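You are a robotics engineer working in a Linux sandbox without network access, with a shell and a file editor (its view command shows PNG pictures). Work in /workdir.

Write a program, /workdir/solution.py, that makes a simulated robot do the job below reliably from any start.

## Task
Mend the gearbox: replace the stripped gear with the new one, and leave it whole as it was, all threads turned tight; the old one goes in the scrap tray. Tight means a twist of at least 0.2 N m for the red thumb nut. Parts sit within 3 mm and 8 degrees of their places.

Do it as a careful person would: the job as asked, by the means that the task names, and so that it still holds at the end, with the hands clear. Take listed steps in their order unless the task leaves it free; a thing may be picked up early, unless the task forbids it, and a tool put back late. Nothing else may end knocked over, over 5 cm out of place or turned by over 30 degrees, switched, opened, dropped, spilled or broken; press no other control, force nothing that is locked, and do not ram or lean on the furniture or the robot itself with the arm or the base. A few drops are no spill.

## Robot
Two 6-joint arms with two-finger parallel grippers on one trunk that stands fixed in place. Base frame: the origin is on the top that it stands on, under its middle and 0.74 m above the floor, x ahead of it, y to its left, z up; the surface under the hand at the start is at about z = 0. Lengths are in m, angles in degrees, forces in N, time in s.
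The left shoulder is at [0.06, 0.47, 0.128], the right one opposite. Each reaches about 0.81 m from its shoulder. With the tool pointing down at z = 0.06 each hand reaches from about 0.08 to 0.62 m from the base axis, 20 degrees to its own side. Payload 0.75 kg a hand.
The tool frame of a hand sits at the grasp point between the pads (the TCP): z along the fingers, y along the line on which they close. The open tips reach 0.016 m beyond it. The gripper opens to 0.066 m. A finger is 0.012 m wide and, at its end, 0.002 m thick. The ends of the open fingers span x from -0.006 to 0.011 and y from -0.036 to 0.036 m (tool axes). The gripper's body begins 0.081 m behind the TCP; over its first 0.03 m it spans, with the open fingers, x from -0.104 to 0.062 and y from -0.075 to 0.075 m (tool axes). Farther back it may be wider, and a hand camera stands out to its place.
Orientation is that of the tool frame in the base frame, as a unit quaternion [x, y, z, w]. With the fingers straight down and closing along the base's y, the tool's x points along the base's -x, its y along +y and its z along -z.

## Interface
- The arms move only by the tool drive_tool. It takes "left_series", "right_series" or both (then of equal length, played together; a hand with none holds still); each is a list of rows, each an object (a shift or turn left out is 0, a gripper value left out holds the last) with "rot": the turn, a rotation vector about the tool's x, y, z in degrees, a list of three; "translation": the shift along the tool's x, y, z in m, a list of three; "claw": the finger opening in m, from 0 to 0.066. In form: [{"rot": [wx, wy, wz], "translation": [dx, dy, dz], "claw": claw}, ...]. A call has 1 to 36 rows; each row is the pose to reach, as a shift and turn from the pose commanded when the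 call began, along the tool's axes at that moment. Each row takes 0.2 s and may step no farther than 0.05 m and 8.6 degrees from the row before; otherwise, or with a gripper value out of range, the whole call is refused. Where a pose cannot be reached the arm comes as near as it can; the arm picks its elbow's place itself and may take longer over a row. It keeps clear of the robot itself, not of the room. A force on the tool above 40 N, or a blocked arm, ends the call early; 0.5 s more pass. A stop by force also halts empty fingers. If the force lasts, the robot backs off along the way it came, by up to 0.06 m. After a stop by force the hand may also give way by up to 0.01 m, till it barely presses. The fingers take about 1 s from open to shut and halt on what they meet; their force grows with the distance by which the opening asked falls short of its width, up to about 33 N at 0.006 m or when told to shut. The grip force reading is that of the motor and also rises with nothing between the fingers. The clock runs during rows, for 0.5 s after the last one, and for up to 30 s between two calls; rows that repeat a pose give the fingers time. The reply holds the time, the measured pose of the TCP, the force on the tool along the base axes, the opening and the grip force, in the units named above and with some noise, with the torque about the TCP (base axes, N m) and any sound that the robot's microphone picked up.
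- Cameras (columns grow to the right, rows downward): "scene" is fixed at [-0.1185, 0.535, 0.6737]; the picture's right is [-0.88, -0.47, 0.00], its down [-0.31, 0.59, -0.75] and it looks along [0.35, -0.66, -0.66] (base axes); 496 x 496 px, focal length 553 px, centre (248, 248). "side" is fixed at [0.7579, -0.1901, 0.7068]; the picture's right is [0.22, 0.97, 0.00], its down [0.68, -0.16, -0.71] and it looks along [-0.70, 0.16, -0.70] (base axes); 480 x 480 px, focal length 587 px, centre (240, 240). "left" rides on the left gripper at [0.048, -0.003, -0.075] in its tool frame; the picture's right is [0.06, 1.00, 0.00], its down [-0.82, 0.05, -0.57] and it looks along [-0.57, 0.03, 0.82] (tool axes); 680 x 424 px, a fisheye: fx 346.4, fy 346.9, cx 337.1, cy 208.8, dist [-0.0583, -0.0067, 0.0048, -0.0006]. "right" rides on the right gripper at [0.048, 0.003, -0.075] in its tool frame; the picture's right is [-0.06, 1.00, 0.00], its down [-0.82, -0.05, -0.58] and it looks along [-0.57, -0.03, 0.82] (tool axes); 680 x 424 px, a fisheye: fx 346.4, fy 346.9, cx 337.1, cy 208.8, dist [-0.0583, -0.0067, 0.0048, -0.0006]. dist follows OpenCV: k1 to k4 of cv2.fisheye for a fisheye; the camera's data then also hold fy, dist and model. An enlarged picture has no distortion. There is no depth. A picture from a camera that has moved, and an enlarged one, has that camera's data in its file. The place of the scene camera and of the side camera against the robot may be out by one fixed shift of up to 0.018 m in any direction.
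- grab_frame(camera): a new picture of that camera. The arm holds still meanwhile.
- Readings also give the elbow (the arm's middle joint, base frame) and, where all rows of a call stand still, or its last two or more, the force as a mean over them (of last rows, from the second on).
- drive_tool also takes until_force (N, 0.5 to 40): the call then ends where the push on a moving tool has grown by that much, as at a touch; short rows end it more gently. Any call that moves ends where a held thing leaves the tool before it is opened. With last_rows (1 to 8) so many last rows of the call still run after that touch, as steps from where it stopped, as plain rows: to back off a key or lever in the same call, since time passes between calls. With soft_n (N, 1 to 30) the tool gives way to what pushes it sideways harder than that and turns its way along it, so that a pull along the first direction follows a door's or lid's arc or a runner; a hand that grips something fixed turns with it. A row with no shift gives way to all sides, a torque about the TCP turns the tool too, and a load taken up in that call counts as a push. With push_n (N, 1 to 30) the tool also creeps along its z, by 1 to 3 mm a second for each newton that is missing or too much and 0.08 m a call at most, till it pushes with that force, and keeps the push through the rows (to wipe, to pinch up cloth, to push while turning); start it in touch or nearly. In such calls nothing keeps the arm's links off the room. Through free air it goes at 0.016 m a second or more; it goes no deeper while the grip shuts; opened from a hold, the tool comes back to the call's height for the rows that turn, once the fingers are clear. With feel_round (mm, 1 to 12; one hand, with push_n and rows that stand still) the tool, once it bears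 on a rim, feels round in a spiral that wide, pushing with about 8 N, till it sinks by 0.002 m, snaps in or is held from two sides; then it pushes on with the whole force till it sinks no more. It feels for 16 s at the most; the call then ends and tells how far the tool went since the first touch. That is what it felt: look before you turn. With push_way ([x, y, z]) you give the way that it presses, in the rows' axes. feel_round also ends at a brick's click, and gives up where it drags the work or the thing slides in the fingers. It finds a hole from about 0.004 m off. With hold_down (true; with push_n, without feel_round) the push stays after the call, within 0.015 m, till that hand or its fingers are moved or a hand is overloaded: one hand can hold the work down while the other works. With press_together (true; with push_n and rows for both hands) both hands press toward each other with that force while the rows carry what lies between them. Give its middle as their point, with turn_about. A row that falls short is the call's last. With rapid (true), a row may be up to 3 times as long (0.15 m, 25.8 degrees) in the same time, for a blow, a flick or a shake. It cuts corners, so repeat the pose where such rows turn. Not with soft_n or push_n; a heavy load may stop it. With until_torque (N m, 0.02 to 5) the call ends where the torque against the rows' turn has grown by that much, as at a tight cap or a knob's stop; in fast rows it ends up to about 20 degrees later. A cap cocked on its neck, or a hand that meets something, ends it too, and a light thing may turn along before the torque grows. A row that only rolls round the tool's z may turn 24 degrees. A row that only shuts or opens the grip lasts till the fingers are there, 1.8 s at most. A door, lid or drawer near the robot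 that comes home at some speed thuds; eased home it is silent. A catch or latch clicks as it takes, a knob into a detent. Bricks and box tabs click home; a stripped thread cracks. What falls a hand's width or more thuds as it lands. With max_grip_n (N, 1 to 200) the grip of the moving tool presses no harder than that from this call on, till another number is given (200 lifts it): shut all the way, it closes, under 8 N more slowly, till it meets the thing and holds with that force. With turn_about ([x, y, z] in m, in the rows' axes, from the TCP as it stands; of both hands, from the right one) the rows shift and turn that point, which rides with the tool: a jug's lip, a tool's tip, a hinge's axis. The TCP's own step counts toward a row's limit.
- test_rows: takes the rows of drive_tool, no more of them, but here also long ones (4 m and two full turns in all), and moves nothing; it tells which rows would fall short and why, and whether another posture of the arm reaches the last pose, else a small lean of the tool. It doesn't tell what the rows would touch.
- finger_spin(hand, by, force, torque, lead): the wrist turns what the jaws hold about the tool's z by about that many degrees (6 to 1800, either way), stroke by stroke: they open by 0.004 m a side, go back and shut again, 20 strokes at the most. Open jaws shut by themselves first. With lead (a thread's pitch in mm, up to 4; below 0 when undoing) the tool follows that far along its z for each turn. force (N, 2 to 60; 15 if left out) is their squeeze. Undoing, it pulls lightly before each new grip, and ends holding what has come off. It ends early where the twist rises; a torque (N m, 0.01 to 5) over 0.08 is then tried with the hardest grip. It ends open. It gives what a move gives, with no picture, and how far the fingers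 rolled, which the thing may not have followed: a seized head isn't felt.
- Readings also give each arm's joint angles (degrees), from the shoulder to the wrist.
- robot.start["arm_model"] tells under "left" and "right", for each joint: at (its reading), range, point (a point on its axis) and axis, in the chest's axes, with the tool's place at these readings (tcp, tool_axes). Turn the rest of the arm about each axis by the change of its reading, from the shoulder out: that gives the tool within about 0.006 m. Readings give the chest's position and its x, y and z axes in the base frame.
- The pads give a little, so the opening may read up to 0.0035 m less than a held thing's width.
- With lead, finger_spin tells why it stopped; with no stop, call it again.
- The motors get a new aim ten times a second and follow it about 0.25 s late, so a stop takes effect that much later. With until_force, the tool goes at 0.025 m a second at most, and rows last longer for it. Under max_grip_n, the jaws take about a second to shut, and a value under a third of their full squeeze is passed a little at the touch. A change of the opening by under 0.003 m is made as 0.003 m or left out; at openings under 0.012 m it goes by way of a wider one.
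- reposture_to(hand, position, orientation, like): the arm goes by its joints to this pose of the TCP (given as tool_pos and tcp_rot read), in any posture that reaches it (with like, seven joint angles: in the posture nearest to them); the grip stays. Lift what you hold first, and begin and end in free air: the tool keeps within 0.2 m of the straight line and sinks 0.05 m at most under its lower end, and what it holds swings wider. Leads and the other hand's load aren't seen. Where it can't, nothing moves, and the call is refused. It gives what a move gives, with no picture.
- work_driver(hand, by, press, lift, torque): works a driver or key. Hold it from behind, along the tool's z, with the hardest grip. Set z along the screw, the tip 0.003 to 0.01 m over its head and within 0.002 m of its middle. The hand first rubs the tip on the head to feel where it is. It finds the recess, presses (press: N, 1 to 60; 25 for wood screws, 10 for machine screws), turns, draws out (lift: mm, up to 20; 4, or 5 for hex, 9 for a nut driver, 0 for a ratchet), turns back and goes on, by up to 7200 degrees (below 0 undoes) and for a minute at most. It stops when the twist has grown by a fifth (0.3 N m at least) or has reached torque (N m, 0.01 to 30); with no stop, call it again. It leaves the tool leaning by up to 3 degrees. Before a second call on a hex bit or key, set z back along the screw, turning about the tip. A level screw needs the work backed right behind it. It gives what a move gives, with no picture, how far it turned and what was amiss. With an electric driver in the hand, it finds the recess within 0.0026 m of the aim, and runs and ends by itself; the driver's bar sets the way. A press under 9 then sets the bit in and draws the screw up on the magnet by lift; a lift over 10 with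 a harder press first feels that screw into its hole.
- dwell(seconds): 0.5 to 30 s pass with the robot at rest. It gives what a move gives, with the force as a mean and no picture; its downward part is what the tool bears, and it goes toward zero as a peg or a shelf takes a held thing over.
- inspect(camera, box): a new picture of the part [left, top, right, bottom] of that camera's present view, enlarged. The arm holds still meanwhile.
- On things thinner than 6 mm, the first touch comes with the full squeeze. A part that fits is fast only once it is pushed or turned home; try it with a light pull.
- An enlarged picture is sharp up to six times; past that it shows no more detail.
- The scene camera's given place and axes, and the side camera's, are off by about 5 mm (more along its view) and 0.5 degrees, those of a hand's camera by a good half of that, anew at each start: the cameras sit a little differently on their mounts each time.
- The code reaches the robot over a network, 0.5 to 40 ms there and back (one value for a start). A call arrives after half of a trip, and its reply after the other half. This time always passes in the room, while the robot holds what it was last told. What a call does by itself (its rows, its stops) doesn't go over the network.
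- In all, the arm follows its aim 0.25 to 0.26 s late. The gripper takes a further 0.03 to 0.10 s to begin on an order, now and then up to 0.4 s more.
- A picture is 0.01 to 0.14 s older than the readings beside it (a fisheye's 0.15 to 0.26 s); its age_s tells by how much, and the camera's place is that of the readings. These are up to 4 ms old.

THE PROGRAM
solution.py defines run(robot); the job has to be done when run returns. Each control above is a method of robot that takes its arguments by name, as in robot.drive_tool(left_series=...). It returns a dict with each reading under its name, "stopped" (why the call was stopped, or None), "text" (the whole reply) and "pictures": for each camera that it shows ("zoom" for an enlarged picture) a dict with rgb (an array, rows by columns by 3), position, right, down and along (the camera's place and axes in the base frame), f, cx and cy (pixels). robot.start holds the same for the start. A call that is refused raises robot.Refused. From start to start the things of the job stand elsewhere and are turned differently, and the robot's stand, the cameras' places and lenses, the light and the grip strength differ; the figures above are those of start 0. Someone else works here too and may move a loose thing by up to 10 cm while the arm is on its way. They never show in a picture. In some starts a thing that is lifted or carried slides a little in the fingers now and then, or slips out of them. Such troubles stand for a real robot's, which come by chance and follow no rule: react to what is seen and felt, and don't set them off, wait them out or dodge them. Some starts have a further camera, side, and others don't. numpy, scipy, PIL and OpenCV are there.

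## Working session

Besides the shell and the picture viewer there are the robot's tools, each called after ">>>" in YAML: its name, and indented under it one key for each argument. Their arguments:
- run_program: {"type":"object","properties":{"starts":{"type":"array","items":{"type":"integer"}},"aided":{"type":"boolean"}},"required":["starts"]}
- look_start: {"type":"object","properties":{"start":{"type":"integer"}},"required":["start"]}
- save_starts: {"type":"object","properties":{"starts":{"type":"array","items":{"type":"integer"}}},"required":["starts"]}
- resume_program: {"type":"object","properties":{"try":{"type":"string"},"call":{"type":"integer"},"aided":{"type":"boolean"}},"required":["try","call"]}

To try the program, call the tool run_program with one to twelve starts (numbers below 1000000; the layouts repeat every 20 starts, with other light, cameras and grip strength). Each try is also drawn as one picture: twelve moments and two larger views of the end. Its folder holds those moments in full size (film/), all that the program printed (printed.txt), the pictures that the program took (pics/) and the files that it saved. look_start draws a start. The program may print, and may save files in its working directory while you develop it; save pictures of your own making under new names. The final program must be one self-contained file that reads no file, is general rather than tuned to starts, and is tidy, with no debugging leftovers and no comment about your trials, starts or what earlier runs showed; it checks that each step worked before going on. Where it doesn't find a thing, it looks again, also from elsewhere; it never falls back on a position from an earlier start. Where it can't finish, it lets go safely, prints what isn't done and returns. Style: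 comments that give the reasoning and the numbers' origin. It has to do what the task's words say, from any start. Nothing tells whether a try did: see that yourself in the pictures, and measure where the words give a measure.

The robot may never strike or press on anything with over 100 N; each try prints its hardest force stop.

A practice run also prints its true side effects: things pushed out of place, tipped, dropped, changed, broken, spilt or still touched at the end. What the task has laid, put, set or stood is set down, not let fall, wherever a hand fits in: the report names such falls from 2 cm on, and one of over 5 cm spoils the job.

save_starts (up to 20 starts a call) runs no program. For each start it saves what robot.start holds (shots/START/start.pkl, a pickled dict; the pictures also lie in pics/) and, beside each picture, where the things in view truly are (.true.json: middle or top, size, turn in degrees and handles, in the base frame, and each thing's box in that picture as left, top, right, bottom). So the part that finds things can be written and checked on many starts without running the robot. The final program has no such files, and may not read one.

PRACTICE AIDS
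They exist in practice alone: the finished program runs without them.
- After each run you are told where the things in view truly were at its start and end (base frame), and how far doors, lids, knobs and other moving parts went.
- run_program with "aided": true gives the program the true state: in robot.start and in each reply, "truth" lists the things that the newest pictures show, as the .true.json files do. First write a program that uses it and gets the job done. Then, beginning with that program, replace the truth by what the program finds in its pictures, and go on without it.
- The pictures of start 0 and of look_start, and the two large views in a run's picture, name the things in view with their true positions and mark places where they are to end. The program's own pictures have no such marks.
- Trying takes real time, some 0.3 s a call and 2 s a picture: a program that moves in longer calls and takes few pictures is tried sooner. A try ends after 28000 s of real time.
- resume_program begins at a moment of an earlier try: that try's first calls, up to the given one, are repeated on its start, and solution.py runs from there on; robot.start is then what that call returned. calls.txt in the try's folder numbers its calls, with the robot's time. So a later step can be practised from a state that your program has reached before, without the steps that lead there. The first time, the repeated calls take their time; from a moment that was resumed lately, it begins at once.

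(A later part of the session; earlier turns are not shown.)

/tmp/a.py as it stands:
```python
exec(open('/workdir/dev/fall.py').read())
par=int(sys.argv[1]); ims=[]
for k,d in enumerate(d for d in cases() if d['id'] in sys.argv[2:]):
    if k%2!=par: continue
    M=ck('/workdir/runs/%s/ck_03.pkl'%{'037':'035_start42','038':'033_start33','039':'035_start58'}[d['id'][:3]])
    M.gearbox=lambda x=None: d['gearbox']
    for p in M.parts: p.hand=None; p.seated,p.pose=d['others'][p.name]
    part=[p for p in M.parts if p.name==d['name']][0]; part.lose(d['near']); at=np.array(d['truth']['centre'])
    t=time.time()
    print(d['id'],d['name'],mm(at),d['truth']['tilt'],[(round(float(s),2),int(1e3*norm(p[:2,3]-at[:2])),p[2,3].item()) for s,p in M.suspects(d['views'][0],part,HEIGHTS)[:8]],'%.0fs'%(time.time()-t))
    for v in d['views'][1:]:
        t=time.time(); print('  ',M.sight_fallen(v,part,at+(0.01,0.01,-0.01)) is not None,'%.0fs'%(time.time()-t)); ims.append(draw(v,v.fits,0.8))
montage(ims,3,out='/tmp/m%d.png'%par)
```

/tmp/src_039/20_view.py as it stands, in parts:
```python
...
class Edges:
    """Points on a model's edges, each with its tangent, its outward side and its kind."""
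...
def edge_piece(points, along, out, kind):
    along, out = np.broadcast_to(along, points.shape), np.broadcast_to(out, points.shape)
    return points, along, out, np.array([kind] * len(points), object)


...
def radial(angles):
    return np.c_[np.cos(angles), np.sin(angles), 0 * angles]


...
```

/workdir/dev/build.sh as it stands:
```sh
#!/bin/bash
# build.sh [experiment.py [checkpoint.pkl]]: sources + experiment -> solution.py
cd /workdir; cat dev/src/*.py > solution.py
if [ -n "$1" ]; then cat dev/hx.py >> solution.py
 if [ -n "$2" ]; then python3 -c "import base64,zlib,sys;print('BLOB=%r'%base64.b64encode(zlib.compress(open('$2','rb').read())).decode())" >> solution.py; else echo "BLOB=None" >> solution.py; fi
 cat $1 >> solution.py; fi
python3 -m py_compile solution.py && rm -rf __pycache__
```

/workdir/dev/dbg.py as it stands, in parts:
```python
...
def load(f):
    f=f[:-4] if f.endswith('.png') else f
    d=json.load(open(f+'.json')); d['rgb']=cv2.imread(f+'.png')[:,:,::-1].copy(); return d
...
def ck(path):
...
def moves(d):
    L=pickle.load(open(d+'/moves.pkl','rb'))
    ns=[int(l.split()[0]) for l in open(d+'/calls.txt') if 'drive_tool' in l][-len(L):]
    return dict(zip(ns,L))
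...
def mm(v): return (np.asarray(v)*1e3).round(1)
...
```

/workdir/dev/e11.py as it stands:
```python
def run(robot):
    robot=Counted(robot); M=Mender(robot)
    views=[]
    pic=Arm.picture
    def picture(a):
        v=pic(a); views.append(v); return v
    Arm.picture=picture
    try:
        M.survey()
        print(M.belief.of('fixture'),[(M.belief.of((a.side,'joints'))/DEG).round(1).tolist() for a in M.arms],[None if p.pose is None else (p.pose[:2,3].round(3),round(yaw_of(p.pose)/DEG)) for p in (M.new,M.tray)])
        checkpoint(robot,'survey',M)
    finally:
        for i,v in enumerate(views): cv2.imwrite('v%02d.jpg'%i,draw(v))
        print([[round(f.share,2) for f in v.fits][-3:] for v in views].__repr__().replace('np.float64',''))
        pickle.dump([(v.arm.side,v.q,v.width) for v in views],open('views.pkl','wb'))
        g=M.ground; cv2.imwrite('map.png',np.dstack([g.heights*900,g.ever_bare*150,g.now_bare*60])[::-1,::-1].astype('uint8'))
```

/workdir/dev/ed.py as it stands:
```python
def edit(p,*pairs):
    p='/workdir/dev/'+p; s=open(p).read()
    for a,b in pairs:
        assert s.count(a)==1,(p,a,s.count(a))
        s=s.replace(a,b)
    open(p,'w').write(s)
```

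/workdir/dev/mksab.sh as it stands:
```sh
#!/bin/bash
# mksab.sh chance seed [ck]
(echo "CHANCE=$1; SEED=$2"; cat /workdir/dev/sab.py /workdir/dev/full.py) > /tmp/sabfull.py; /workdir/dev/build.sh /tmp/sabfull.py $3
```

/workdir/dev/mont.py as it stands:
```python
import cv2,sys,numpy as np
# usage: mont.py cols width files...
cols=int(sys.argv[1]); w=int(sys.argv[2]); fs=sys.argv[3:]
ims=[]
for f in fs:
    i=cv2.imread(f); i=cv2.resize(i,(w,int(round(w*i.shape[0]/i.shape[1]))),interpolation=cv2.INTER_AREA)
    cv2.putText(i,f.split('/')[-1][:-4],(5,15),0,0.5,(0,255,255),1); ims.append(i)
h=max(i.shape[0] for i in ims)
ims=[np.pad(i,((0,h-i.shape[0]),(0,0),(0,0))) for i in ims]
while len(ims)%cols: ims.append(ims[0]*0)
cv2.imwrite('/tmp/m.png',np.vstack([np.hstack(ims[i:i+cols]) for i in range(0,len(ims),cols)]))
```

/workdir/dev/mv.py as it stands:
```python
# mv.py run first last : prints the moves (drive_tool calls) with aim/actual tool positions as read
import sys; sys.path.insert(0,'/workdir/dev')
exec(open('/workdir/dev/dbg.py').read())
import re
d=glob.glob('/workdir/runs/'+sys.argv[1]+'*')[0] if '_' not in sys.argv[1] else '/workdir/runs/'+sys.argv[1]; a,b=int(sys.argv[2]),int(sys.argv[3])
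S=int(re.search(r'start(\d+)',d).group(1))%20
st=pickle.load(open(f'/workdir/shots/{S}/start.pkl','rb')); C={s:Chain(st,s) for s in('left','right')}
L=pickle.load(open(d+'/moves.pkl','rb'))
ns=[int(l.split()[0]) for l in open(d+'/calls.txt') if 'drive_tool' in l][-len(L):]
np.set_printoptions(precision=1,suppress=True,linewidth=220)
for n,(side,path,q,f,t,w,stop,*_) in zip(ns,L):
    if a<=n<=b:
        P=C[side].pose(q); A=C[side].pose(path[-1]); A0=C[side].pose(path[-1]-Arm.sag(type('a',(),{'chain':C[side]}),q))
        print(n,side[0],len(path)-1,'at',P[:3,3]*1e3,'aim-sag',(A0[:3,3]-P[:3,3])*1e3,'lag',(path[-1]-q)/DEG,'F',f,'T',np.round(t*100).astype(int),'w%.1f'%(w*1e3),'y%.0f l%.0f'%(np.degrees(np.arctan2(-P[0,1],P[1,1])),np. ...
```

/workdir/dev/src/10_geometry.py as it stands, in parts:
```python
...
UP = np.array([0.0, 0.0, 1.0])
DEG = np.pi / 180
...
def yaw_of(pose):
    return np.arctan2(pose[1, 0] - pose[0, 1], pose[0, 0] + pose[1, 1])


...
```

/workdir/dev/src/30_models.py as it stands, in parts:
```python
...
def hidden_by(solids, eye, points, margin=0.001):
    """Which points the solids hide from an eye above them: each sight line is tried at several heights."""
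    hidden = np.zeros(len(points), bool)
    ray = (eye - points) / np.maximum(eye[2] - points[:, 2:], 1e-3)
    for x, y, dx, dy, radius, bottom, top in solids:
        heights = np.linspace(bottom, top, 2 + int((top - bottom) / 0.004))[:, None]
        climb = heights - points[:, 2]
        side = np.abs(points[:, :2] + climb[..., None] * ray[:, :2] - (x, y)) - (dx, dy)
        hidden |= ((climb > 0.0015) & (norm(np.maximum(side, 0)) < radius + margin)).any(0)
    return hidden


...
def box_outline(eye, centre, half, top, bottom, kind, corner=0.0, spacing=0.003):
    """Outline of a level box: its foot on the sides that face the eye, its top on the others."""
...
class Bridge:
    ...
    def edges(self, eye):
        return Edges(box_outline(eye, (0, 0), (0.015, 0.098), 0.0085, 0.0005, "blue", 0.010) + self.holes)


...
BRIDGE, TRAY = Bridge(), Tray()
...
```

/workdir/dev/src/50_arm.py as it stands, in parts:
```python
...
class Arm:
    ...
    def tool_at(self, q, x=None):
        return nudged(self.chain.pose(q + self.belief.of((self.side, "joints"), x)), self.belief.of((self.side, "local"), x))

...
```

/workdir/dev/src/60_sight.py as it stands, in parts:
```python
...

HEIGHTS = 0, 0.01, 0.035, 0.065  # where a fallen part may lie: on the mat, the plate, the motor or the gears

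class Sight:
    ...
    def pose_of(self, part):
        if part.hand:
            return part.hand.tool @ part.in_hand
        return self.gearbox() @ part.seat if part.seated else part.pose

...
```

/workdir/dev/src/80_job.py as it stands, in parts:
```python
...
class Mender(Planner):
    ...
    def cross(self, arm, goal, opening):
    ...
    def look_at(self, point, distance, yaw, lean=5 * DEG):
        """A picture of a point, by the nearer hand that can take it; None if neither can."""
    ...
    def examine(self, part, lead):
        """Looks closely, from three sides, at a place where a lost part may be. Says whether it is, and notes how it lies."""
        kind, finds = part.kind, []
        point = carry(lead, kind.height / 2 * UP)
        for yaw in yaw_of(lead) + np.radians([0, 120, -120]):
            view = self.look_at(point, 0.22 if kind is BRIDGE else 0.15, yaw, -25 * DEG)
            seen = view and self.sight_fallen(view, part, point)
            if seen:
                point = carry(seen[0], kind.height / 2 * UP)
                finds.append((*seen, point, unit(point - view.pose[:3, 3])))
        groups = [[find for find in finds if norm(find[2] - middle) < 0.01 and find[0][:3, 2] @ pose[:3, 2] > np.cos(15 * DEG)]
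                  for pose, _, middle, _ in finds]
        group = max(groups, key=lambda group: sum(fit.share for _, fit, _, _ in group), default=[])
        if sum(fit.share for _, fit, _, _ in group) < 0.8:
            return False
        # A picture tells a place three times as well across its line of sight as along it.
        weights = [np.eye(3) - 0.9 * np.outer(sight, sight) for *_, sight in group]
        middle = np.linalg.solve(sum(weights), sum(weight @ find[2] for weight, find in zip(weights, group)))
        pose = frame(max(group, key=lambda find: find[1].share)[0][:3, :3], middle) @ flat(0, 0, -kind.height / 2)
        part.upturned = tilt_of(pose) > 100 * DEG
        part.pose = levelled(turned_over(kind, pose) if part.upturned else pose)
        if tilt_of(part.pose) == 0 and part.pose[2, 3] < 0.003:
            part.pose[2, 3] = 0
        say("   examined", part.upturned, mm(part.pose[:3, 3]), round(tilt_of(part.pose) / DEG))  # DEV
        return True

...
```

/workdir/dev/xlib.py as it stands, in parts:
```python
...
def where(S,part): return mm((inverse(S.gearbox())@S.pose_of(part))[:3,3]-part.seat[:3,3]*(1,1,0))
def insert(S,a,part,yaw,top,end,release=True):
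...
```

View /tmp/m0.png

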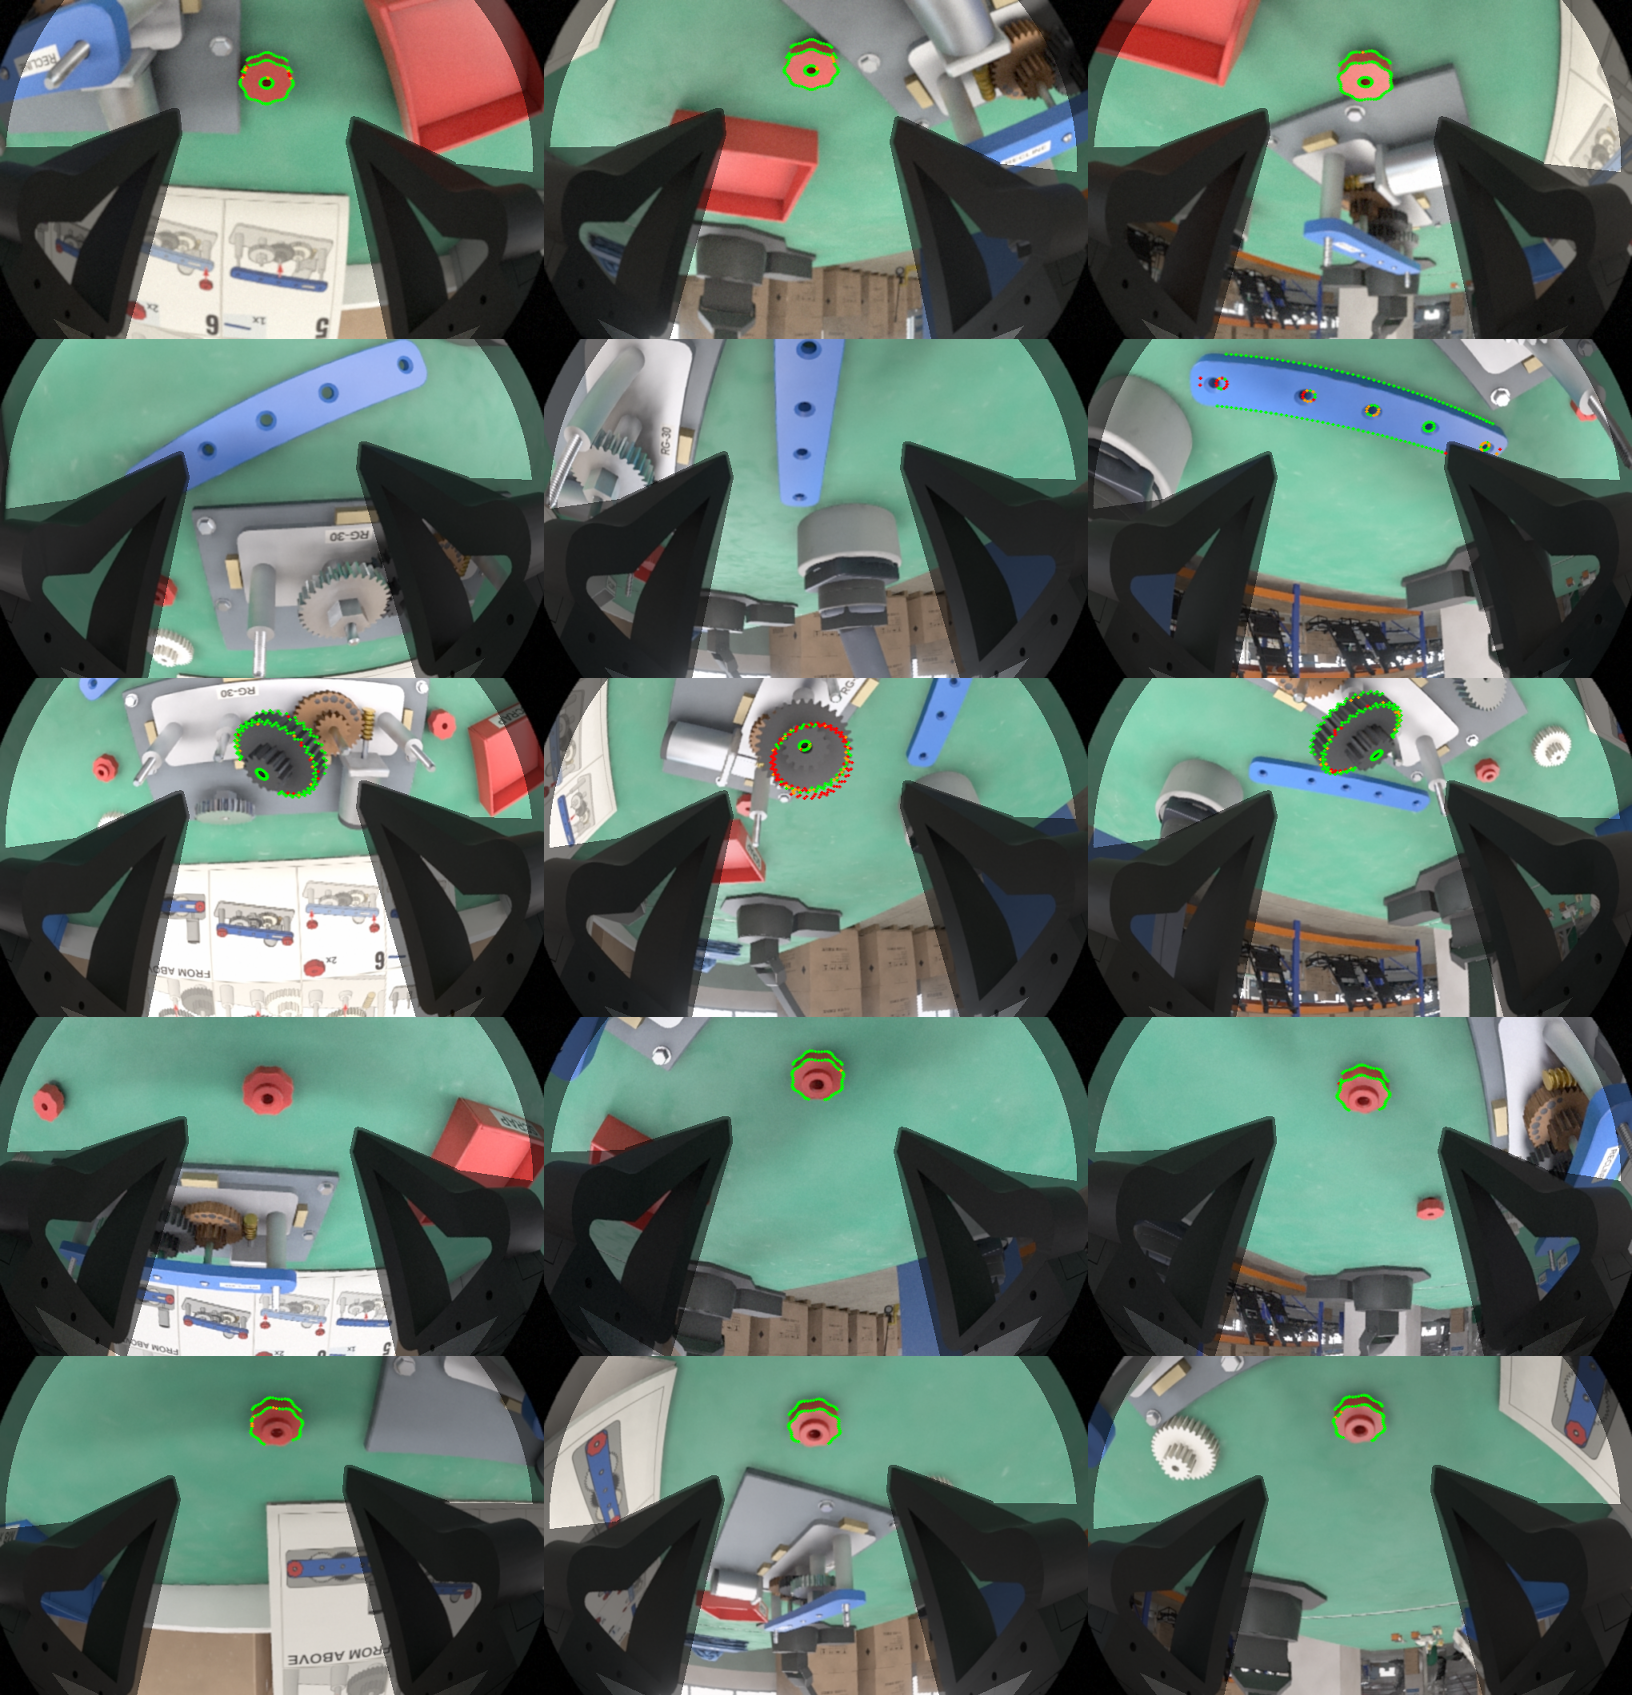

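```bash
cd /workdir/dev; cat > /tmp/e.py <<'E'
import sys; sys.path.insert(0,'/workdir/dev')
from ed import edit
edit('src/30_models.py',
('''        hidden |= ((climb > 0.0015) & (norm''','''        hidden |= ((climb > 0.0015) & (heights < eye[2]) & (norm'''),
('''        return Edges(box_outline(eye, (0, 0), (0.015, 0.098), 0.0085, 0.0005, "blue", 0.010) + self.holes)
''','''        out = radial(np.arange(7.5, 360, 15) * DEG)
        corners = np.sign(out) * (0.005, 0.088, 0) + 0.010 * out
        corners[:, 2] = np.where(np.sum((eye - corners) * out, 1) > 0, 0.0005, 0.0085)
        return Edges(box_outline(eye, (0, 0), (0.015, 0.098), 0.0085, 0.0005, "blue", 0.010) + self.holes
                     + [edge_piece(corners, np.cross(UP, out), out, "blue")])
'''))
edit('src/60_sight.py',
('HEIGHTS = 0, 0.01, 0.035, 0.065  # where a fallen part may lie: on the mat, the plate, the motor or the gears','HEIGHTS = 0, 0.01, 0.03, 0.05, 0.072  # where a fallen part may lie: from the mat and the plate up to the shafts\' ends'))
E
python3 /tmp/e.py
export OMP_NUM_THREADS=1 OPENBLAS_NUM_THREADS=1; 
L="037.5 037.7 038.1 038.4"; (timeout 550 python3 /tmp/a.py 0 $L > /tmp/o0 2>&1 &  timeout 550 python3 /tmp/a.py 1 $L > /tmp/o1 2>&1; wait); cat /tmp/o0 /tmp/o1 | sed 's/np.float64//g'; python3 -c "
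import cv2,numpy as np
a=cv2.imread('/tmp/m0.png');b=cv2.imread('/tmp/m1.png');cv2.imwrite('/tmp/m.png',np.vstack([a[:200],b[339:560]]))"
```

```text
037.5 bridge [ 105. -124.    5.] 180 [(0.89, 8, 0.0), (0.37, 357, 0.0), (0.37, 364, 0.0), (0.36, 351, 0.0)] 3s
   False 34s
   False 27s
   fallen 0.78 0.76 144 [ 109.1 -125.1    3.2] tilt 178
   True 31s
038.1 first nut [242.  19.   8.] 180 [(0.33, 128, 0.072), (0.32, 183, 0.0)] 0s
   fallen 0.86 0.98 84 [244.2  16.9   8. ] tilt 179
   True 13s
   fallen 0.83 0.99 84 [244.7  16.5   8.3] tilt 178
   True 12s
   fallen 0.86 0.99 78 [244.3  17.2   8.2] tilt 179
   True 12s
037.7 middle gear [202. -58.  81.] 36 [(0.69, 3, 0.072), (0.48, 104, 0.05), (0.47, 98, 0.072), (0.44, 114, 0.03), (0.42, 120, 0.01), (0.37, 76, 0.01), (0.36, 75, 0.01), (0.36, 74, 0.03)] 0s
   fallen 0.39 0.89 147 [207.5 -59.3  80.8] tilt 36
   True 6s
   fallen 0.69 0.96 154 [207.6 -58.7  80.6] tilt 36
   True 4s
   fallen 0.72 0.83 143 [207.3 -59.5  80.5] tilt 36
   True 5s
038.4 bridge [350. -50.  70.] 0 [(0.7, 5, 0.072), (0.34, 220, 0.0), (0.32, 263, 0.0)] 3s
   fallen 0.71 0.8 163 [350.7 -56.6  69.7] tilt 2
   True 42s
   fallen 0.55 0.62 113 [351.6 -17.9  69.1] tilt 2
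   True 18s
   False 37s
```

View /tmp/m.png

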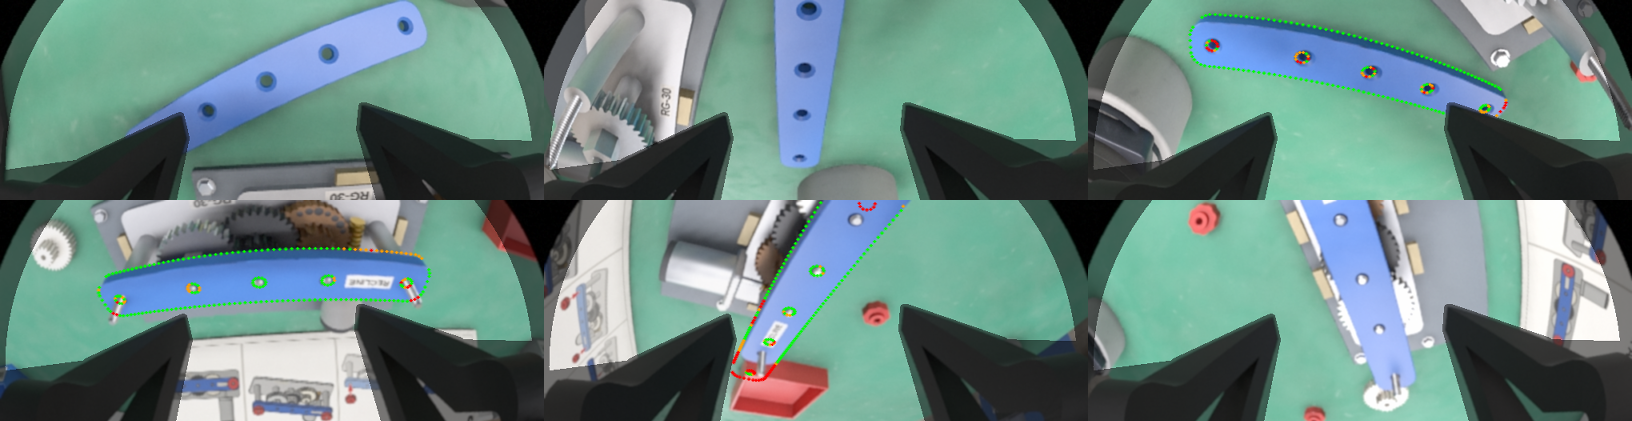

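```bash
cd /workdir/dev; cat > /tmp/e.py <<'E'
import sys; sys.path.insert(0,'/workdir/dev')
from ed import edit
edit('src/80_job.py',
('''        for yaw in yaw_of(lead) + np.radians([0, 120, -120]):
            view = self.look_at(point, 0.22 if kind is BRIDGE else 0.15, yaw, -25 * DEG)
''','''        distance, yaws = (0.22, (0, 180, 30)) if kind is BRIDGE else (0.15, (0, 120, -120))  # the bridge fits only across the picture
        for yaw in yaws:
            view = self.look_at(point, distance, yaw_of(lead) + yaw * DEG, -25 * DEG)
'''))
E
python3 /tmp/e.py; ./mksab.sh 1 0 /workdir/runs/035_start42/ck_03.pkl
```

```text
(no output)
```

>>> resume_program:
  try: "runs/035_start42"
  call: 166
  aided: true

```text
start 42: the program ran to its end; ended at 1545 s after 469 calls; force stops 1, the hardest at 47 N; side effects: none; picture: runs/040_start42/film.png
truly, at the start (base frame, m): new gear middle [0.307, -0.239, 0.011], turned 139.0 degrees; middle gear middle [0.2, -0.052, 0.042], turned -90.0 degrees; output gear middle [0.2, -0.088, 0.053], turned -90.0 degrees; bearing bridge middle [0.2, -0.05, 0.07], turned -90.0 degrees; red thumb nut middle [0.2, 0.034, 0.081], turned -90.0 degrees; red thumb nut middle [0.2, -0.134, 0.081], turned -90.0 degrees; stripped gear middle [0.2, -0.016, 0.031], turned -90.0 degrees; scrap tray top [0.209, 0.219, 0.004], turned -57.0 degrees; leaflet middle [0.464, -0.039, 0.133], turned -90.0 degrees; gearbox case middle [0.231, -0.05, 0.05], turned -90.0 degrees; scrap tray middle [0.209, 0.219, 0.015], turned -57.0 degrees
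truly, at the end (base frame, m): new gear middle [0.2, -0.016, 0.031], turned 171.0 degrees; middle gear middle [0.2, -0.052, 0.042], turned -3.0 degrees; output gear middle [0.2, -0.088, 0.053], turned -157.0 degrees; bearing bridge middle [0.309, 0.061, 0.01], turned -86.0 degrees; red thumb nut middle [0.268, 0.121, 0.008], turned -98.0 degrees; red thumb nut middle [0.166, -0.25, 0.008], turned -90.0 degrees; stripped gear middle [0.211, 0.218, 0.015], turned -73.0 degrees; scrap tray top [0.209, 0.22, 0.004], turned -58.0 degrees; limit switch middle [0.378, 0.545, 0.013], turned -90.0 degrees; parts bin middle [0.45, 0.5, 0.043], turned -92.0 degrees; scrap tray middle [0.209, 0.22, 0.015], turned -58.0 degrees; hex bolt middle [0.437, -0.567, 0.009], turned -90.0 degrees; hex bolt middle [0.46, -0.566, 0.009], turned -86.0 degrees; parts bin middle [0.45, -0.6, 0.043], turned -88.0 degrees; hex bolt middle [0.419, -0.63, 0.009], turned -87.0 degrees; hex bolt middle [0.526, -0.564, 0.009], turned -89.0 degrees
[179] TROUBLE the bridge slipped out of the fingers
[202] TROUBLE there is no free way for the right hand
[225] TROUBLE the bridge has tipped in the fingers
[255] TROUBLE the output gear slipped out of the fingers
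[284] TROUBLE the right hand was stopped by force
[289] TROUBLE the output gear has tipped in the fingers
[312] TROUBLE the middle gear slipped out of the fingers
[360] TROUBLE the stripped gear slipped out of the fingers
[403] TROUBLE the new gear is not where it was
[430] TROUBLE the new gear slipped out of the fingers
[512] TROUBLE the middle gear slipped out of the fingers
[562] TROUBLE the output gear slipped out of the fingers
[615] TROUBLE the bridge slipped out of the fingers
[634] TROUBLE no hand can take the bridge
[634] TROUBLE no hand can take the bridge
[634] TROUBLE no hand can take the bridge
[634] TROUBLE no hand can take the bridge
[634] TROUBLE no hand can take the bridge
[634] TROUBLE no hand can take the bridge
[634] TROUBLE no hand can take the bridge
GAVE UP put the bridge on
cpu 367
```

```bash
cd /workdir; grep -v "  v[0-9]\|twist\|on pin\|lowered\|caught" runs/040_start42/log.txt | cut -c1-130 | sed 's/np.float64//g' | head -230
```

```text
[166 0] take bridge None
[170 387]    part bridge 0.88 [0.1 0.8 0.3] z 65.3
[176 398] set_down bridge right
[179 403] TROUBLE the bridge slipped out of the fingers
[179 403] search bridge None
[186 418]    fallen 0.81 0.92 158 [ 137.8 -150.7   10.5] tilt 156
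[189 432]    fallen 0.91 0.78 159 [ 136.5 -147.3   10.6] tilt 158
[192 448]    fallen 0.81 0.95 159 [ 137.8 -150.     9.7] tilt 164
[192 448]    examined True [ 138.3 -148.2    4.9] 16
[192 448] EXAMINE bri lead [-69. -98.  10.] true [-75. -95.  10.] t157 seen [-69. -96.   9.] t15 UPT
[192 448] take bridge None
[195 465]    part bridge 0.86 [-0.5 -0.2 -0.1] z 4.8
[202 475] hand_over bridge right
[202 475] TROUBLE there is no free way for the right hand
[202 475] hand_over bridge right
[206 484]    load bridge 0.76 [ 0.9 -0.7 -0.2] tilt 0.5 w 29.5 10
[209 505]    offered 0.93 109 [-0.1 -0.8 -2.9] tilt 2.2
[212 518]    offered 0.94 112 [-0.1  0.2 -0.9] tilt 1.9
[218 557] set_down bridge left
[225 574]    load bridge 0.91 [-0.7  0.1  2. ] tilt 4.2 w 29.3 2
[225 574] TROUBLE the bridge has tipped in the fingers
[225 574] set_down bridge left
[229 586]    load bridge 0.99 [-0.3  0.1  0.7] tilt 0.4 w 29.3 1
[236 596]    part bridge 1.0 [ 0.2 -0.2  0.9] z 0.9
[236 596] CK 04 call 236 t 595.7
[236 596] take output gear None
[241 609]    part output gear 0.84 [-0.1  0.1  0.1] z 42.1
[252 626] set_down output gear right
[255 631] TROUBLE the output gear slipped out of the fingers
[255 631] search output gear None
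[262 642]    fallen 0.51 0.92 163 [ 243.8 -222.7   11. ] tilt 0
[266 655]    fallen 0.88 0.97 173 [ 243.7 -222.4   11. ] tilt 0
[271 672]    fallen 0.87 0.97 175 [ 243.9 -222.7   11.5] tilt 0
[271 672]    examined False [ 243.8 -222.8    0. ] 0
[271 672] EXAMINE out lead [  39. -170.    0.] true [  32. -169.   11.] t0 seen [  38. -171.   11.] t0 
[271 672] take output gear None
[275 687]    part output gear 0.97 [-0.1  0.1  0.1] z 0.1
[278 692] set_down output gear right
[282 698]    load output gear 0.95 [-0.1  0.3 -0.1] tilt 0.3 w 19.4 1
[284 702] TROUBLE the right hand was stopped by force
[284 702] set_down output gear right
[289 708]    load output gear 0.94 [-4.  -0.2 -0.3] tilt 16.7 w 18.0 6
[289 708] TROUBLE the output gear has tipped in the fingers
[289 708] set_down output gear right
[293 718]    load output gear 0.99 [ 0.1  0.1 -0.2] tilt 0.4 w 18.0 1
[300 728]    part output gear 0.98 [ 0.3 -0.8  0.7] z 0.7
[300 728] CK 05 call 300 t 727.6
[300 728] take middle gear None
[304 734]    part middle gear 0.79 [-0.1  0.2 -0.7] z 30.3
[309 745] set_down middle gear right
[312 750] TROUBLE the middle gear slipped out of the fingers
[312 750] search middle gear None
[319 759]    fallen 0.61 0.89 150 [209.  -54.8  81.3] tilt 23
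[322 772]    fallen 0.76 0.91 170 [208.9 -54.4  80.9] tilt 23
[325 783]    fallen 0.77 0.93 175 [208.6 -55.   81.1] tilt 23
[325 783]    examined False [204.7 -53.9  71.2] 23
[325 783] EXAMINE mid lead [ 2. -3. 72.] true [-2. -1. 82.] t23 seen [ 4. -3. 81.] t23 
[325 783] take middle gear None
[329 798]    part middle gear 0.9 [0.1 0.  0. ] z 71.3
[332 802] set_down middle gear right
[336 809]    load middle gear 0.95 [ 0.1  0.3 -0.2] tilt 0.6 w 19.7 1
[344 820]    part middle gear 0.94 [-0.1 -0.3 -0.8] z -0.8
[344 820] CK 06 call 344 t 820.3
[344 820] take stripped gear None
[349 831]    part stripped gear 0.69 [-0.1 -0.2 -1. ] z 19.0
[357 846] set_down stripped gear left
[360 852] TROUBLE the stripped gear slipped out of the fingers
[360 852] search stripped gear None
[368 862]    fallen 0.86 0.78 142 [186.6 228.   14.1] tilt 1
[372 873]    fallen 0.9 0.78 139 [186.6 227.9  15.4] tilt 0
[377 891]    fallen 0.88 0.76 138 [186.9 228.4  15.6] tilt 1
[377 891]    examined False [186.7 227.9   4. ] 0
[377 891] EXAMINE str lead [-17. 282.  10.] true [-22. 282.  15.] t0 seen [-18. 280.  15.] t0 
[377 891] take stripped gear None
[381 904]    part stripped gear 0.77 [-0.1  0.2  0.2] z 4.1
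[387 912] set_down stripped gear left
[391 918]    load stripped gear 0.75 [ 0.  -0.1 -0.1] tilt 0.6 w 19.7 10
[391 918]    part scrap tray 1.0 [-1.6  0.3 -0.3] z -0.3
[398 931]    part stripped gear 0.75 [ 0.1 -0.2  0.4] z 4.4
[398 931] CK 07 call 398 t 931.1
[398 931] take new gear None
[403 941]    part new gear 0.1 [-9.9 -7.8 -0.1] z -0.1
[403 941] TROUBLE the new gear is not where it was
[403 941] search new gear None
[410 952]    fallen 0.84 0.96 173 [ 270.7 -288.8   11.3] tilt 0
[414 966]    fallen 0.86 0.92 168 [ 270.9 -288.7   11.1] tilt 0
[419 983]    fallen 0.87 0.97 177 [ 270.9 -288.6   10.6] tilt 0
[419 983]    examined False [ 270.9 -288.7    0. ] 0
[419 983] EXAMINE new lead [  66. -238.    0.] true [  59. -236.   11.] t0 seen [  65. -237.   11.] t0 
[419 983] take new gear None
[423 998]    part new gear 0.95 [ 0.  -0.2  0. ] z 0.0
[427 1004] put_on new gear right
[430 1010] TROUBLE the new gear slipped out of the fingers
[430 1010] search new gear None
[434 1016]    part new gear 0.37 [ 0.6  0.2 11.1] z 31.1
[450 1045]    fallen 0.43 0.31 54 [ 399.4 -222.3    7.5] tilt 106
[454 1060]    fallen 0.37 0.33 55 [ 389.  -227.4   24.5] tilt 110
[458 1077]    fallen 0.28 0.34 60 [ 392.2 -226.3   13.3] tilt 119
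[458 1077] EXAMINE new lead [ 189. -178.    0.] true [ 54. -76.  19.] t0
[473 1118]    fallen 0.18 0.9 171 [ 264.  -129.2   19.8] tilt 1
[476 1130]    fallen 0.26 0.4 53 [ 282.  -157.9   76.4] tilt 142
[481 1172]    fallen 0.46 0.42 69 [ 267.5 -122.4   30.5] tilt 110
[481 1172]    examined False [ 264.  -129.3    8.8] 0
[481 1172] EXAMINE new lead [ 54. -43.  50.] true [ 53. -76.  19.] t0 seen [ 58. -77.  20.] t0 
[481 1172] take new gear None
[485 1205]    part new gear 0.95 [ 0.5 -0.1 -0.7] z 8.1
[488 1210] put_on new gear right
[492 1216]    load new gear 0.93 [-0.1 -0.3  0.2] tilt 0.3 w 19.7 1
[502 1233]    part new gear 0.86 [0.4 0.5 0.6] z 20.6
[502 1233] CK 08 call 502 t 1232.6
[502 1233] take middle gear None
[506 1239]    part middle gear 0.92 [ 0.3 -0.1  0.2] z -0.6
[509 1244] put_on middle gear right
[512 1249] TROUBLE the middle gear slipped out of the fingers
[512 1249] search middle gear None
[519 1260]    fallen 0.9 0.94 171 [ 291.2 -334.4   10.6] tilt 0
[523 1273]    fallen 0.81 0.96 176 [ 290.7 -334.9   10.1] tilt 0
[528 1290]    fallen 0.87 0.95 173 [ 291.  -334.6   10.3] tilt 0
[528 1290]    examined False [ 291.  -334.6    0. ] 0
[528 1290] EXAMINE mid lead [  86. -283.    0.] true [  79. -282.   11.] t0 seen [  85. -283.   11.] t0 
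[528 1290] take middle gear None
[532 1304]    part middle gear 0.91 [-0.6 -0.4 -0.3] z -0.3
[535 1308] put_on middle gear right
[539 1315]    load middle gear 0.87 [-0.  -0.8  0.5] tilt 0.3 w 19.7 1
[551 1334]    part middle gear 0.8 [ 0.3 -0.2 -0.6] z 30.4
[551 1334] CK 09 call 551 t 1333.6
[551 1334] take output gear None
[555 1339]    part output gear 1.0 [-0.2  0.3  0. ] z 0.7
[559 1345] put_on output gear right
[562 1350] TROUBLE the output gear slipped out of the fingers
[562 1350] search output gear None
[566 1354]    part output gear 0.4 [ 0.8 -0.   4. ] z 46.0
[573 1363]    fallen 0.91 0.99 159 [  98.2 -102.8   11.6] tilt 1
[577 1374]    fallen 0.82 0.97 174 [  98.3 -103.3   11.3] tilt 0
[581 1385]    fallen 0.69 0.96 179 [  97.9 -102.4   11.1] tilt 0
[581 1385]    examined False [  98.  -102.8    0. ] 0
[581 1385] EXAMINE out lead [-103.  -50.    0.] true [-113.  -49.   11.] t0 seen [-108.  -51.   11.] t0 
[581 1385] take output gear None
[586 1400]    part output gear 0.99 [-0.1 -0.1  0.6] z 0.6
[589 1405] put_on output gear right
[593 1410]    load output gear 0.88 [ 0.2 -0.7  0.1] tilt 0.4 w 18.0 1
[602 1424]    part output gear 0.86 [ 0.1 -0.2  0.4] z 42.4
[602 1424] CK 10 call 602 t 1423.9
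[602 1424] take bridge None
[607 1436]    part bridge 1.0 [-0.2 -0.   0.1] z 1.0
[612 1443] put_on bridge left
[615 1450] TROUBLE the bridge slipped out of the fingers
[615 1450] search bridge None
[620 1462]    part bridge 0.17 [ 1.1 -0.  -5.8] z 59.2
[627 1480]    fallen 0.82 0.94 191 [313.8  59.4   9.5] tilt 19
[630 1498]    fallen 0.86 0.93 190 [312.9  59.3   9.1] tilt 29
[634 1516]    fallen 0.78 0.94 184 [313.8  59.4   8.7] tilt 19
[634 1516]    examined False [312.   59.2   5.3] 19
[634 1516] EXAMINE bri lead [110. 109.   0.] true [104. 113.  10.] t21 seen [108. 111.  10.] t18 
[634 1516] take bridge None
[634 1516] TROUBLE no hand can take the bridge
[634 1516] take bridge None
[634 1516] TROUBLE no hand can take the bridge
[634 1516] take bridge None
[634 1516] TROUBLE no hand can take the bridge
[634 1516] take bridge None
[634 1516] TROUBLE no hand can take the bridge
[634 1516] take bridge None
[634 1516] TROUBLE no hand can take the bridge
[634 1516] take bridge None
[634 1516] TROUBLE no hand can take the bridge
[634 1516] take bridge None
[634 1516] TROUBLE no hand can take the bridge
[634 1516] CK end call 634 t 1516.4
[635 1545] Not done: put the bridge on; screw the first nut tight; screw the second nut tight.
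```

```bash
cd /workdir/runs/040_start42; ls v*.jpg | tr '\n' ' '; cd /workdir/dev; python3 mont.py 3 560 ../runs/040_start42/v{206,209,212,282,289,437,441,473,627}.jpg; python3 mv.py 040_start42 283 285
```

```text
v170.jpg v183.jpg v186.jpg v189.jpg v192.jpg v195.jpg v206.jpg v209.jpg v212.jpg v225.jpg v229.jpg v236.jpg v241.jpg v259.jpg v262.jpg v266.jpg v271.jpg v275.jpg v282.jpg v289.jpg v293.jpg v300.jpg v304.jpg v316.jpg v319.jpg v322.jpg v325.jpg v329.jpg v336.jpg v344.jpg v349.jpg v365.jpg v368.jpg v372.jpg v377.jpg v381.jpg v391.jpg v398.jpg v403.jpg v407.jpg v410.jpg v414.jpg v419.jpg v423.jpg v434.jpg v438.jpg v441.jpg v444.jpg v447.jpg v450.jpg v454.jpg v458.jpg v462.jpg v465.jpg v469.jpg v473.jpg v476.jpg v481.jpg v485.jpg v492.jpg v502.jpg v506.jpg v516.jpg v519.jpg v523.jpg v528.jpg v532.jpg v539.jpg v551.jpg v555.jpg v566.jpg v570.jpg v573.jpg v577.jpg v581.jpg v586.jpg v593.jpg v602.jpg v607.jpg v620.jpg v623.jpg v627.jpg v630.jpg v634.jpg 283 r 32 at [ 238.2 -224.1   71.4] aim-sag [-1.1 -0.2 -6.9] lag [ 0.3  0.2 -0.1 -0.2 -0.4  0.6] F [0.2 0.1 3.4] T [-19   5   2] w31.0 y54 l3 
284 r 6 at [ 240.1 -224.6   44.5] aim-sag [-2.  -0.8 -7.7] lag [ 0.2  0.3  0.   0.1 -0.5  0. ] F [ 1.1 -0.3  4.2] T [-13  16  -2] w31.0 y53 l3 
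285 r 7 at [ 240.2 -223.3   28.9] aim-sag [-2.6 -1.8 -6.8] lag [ 0.   0.1  0.1  0.3 -0.3 -0.2] F [1.2 0.3 2.9] T [-15  13  -2] w31.0 y53 l3 [ WARN:0@0.029] global loadsave.cpp:275 findDecoder imread_('../runs/040_start42/v437.jpg'): can't open/read file: check file path/integrity
Traceback (most recent call last):
  File "/workdir/dev/mont.py", line 6, in <module>
    i=cv2.imread(f); i=cv2.resize(i,(w,int(round(w*i.shape[0]/i.shape[1]))),interpolation=cv2.INTER_AREA)
                                                   ^^^^^^^
AttributeError: 'NoneType' object has no attribute 'shape'
```

```bash
cd /workdir/dev; python3 mont.py 3 560 ../runs/040_start42/v{206,209,212,282,289,438,441,473,627}.jpg; sed -n 112,122p ../runs/040_start42/calls.txt | cut -c1-150; python3 - <<'E'
import pickle,numpy as np
np.set_printoptions(precision=1,suppress=True,linewidth=200)
exec(open('/workdir/dev/dbg.py').read())
M=ck('/workdir/runs/040_start42/ck_05.pkl')
L=pickle.load(open('/workdir/runs/040_start42/moves.pkl','rb'))
k=[i for i,l in enumerate(L) if l[6]=='was stopped by force']; print(k)
for i in k:
  if L[i][3][2]>10:
    for l in L[i-2:i+2]:
        a=M.arms[l[0]=='right']; t=a.tool_at(l[2]); print(l[0],mm(t[:3,3]),t[:3,2].round(2),t[:3,0].round(2),l[3],l[4],l[5],l[6])
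print([(p.name,mm(M.pose_of(p)[:3,3])) for p in M.parts])
E
```

```text
112 247.2 s drive_tool
113 248.4 s drive_tool
114 250.3 s drive_tool
115 253.7 s drive_tool
116 257.0 s drive_tool
117 260.3 s drive_tool
118 263.7 s drive_tool
119 267.0 s drive_tool
120 270.3 s drive_tool
121 273.5 s drive_tool
122 276.8 s drive_tool
[9, 59, 75, 93, 123, 165, 209, 241, 274]
[('stripped gear', array([205.2, -18.3,  20. ])), ('new gear', array([ 315., -245.,    0.])), ('middle gear', array([205.3, -54.3,  31. ])), ('output gear', array([  99.9, -101.1,    0.7])), ('bridge', array([320.6, 300.2,   0.9])), ('first nut', array([280. , 119.1,   0.8])), ('second nut', array([ 179.4, -239.7,    0.4])), ('scrap tray', array([215. , 217.5,   0. ]))]
```

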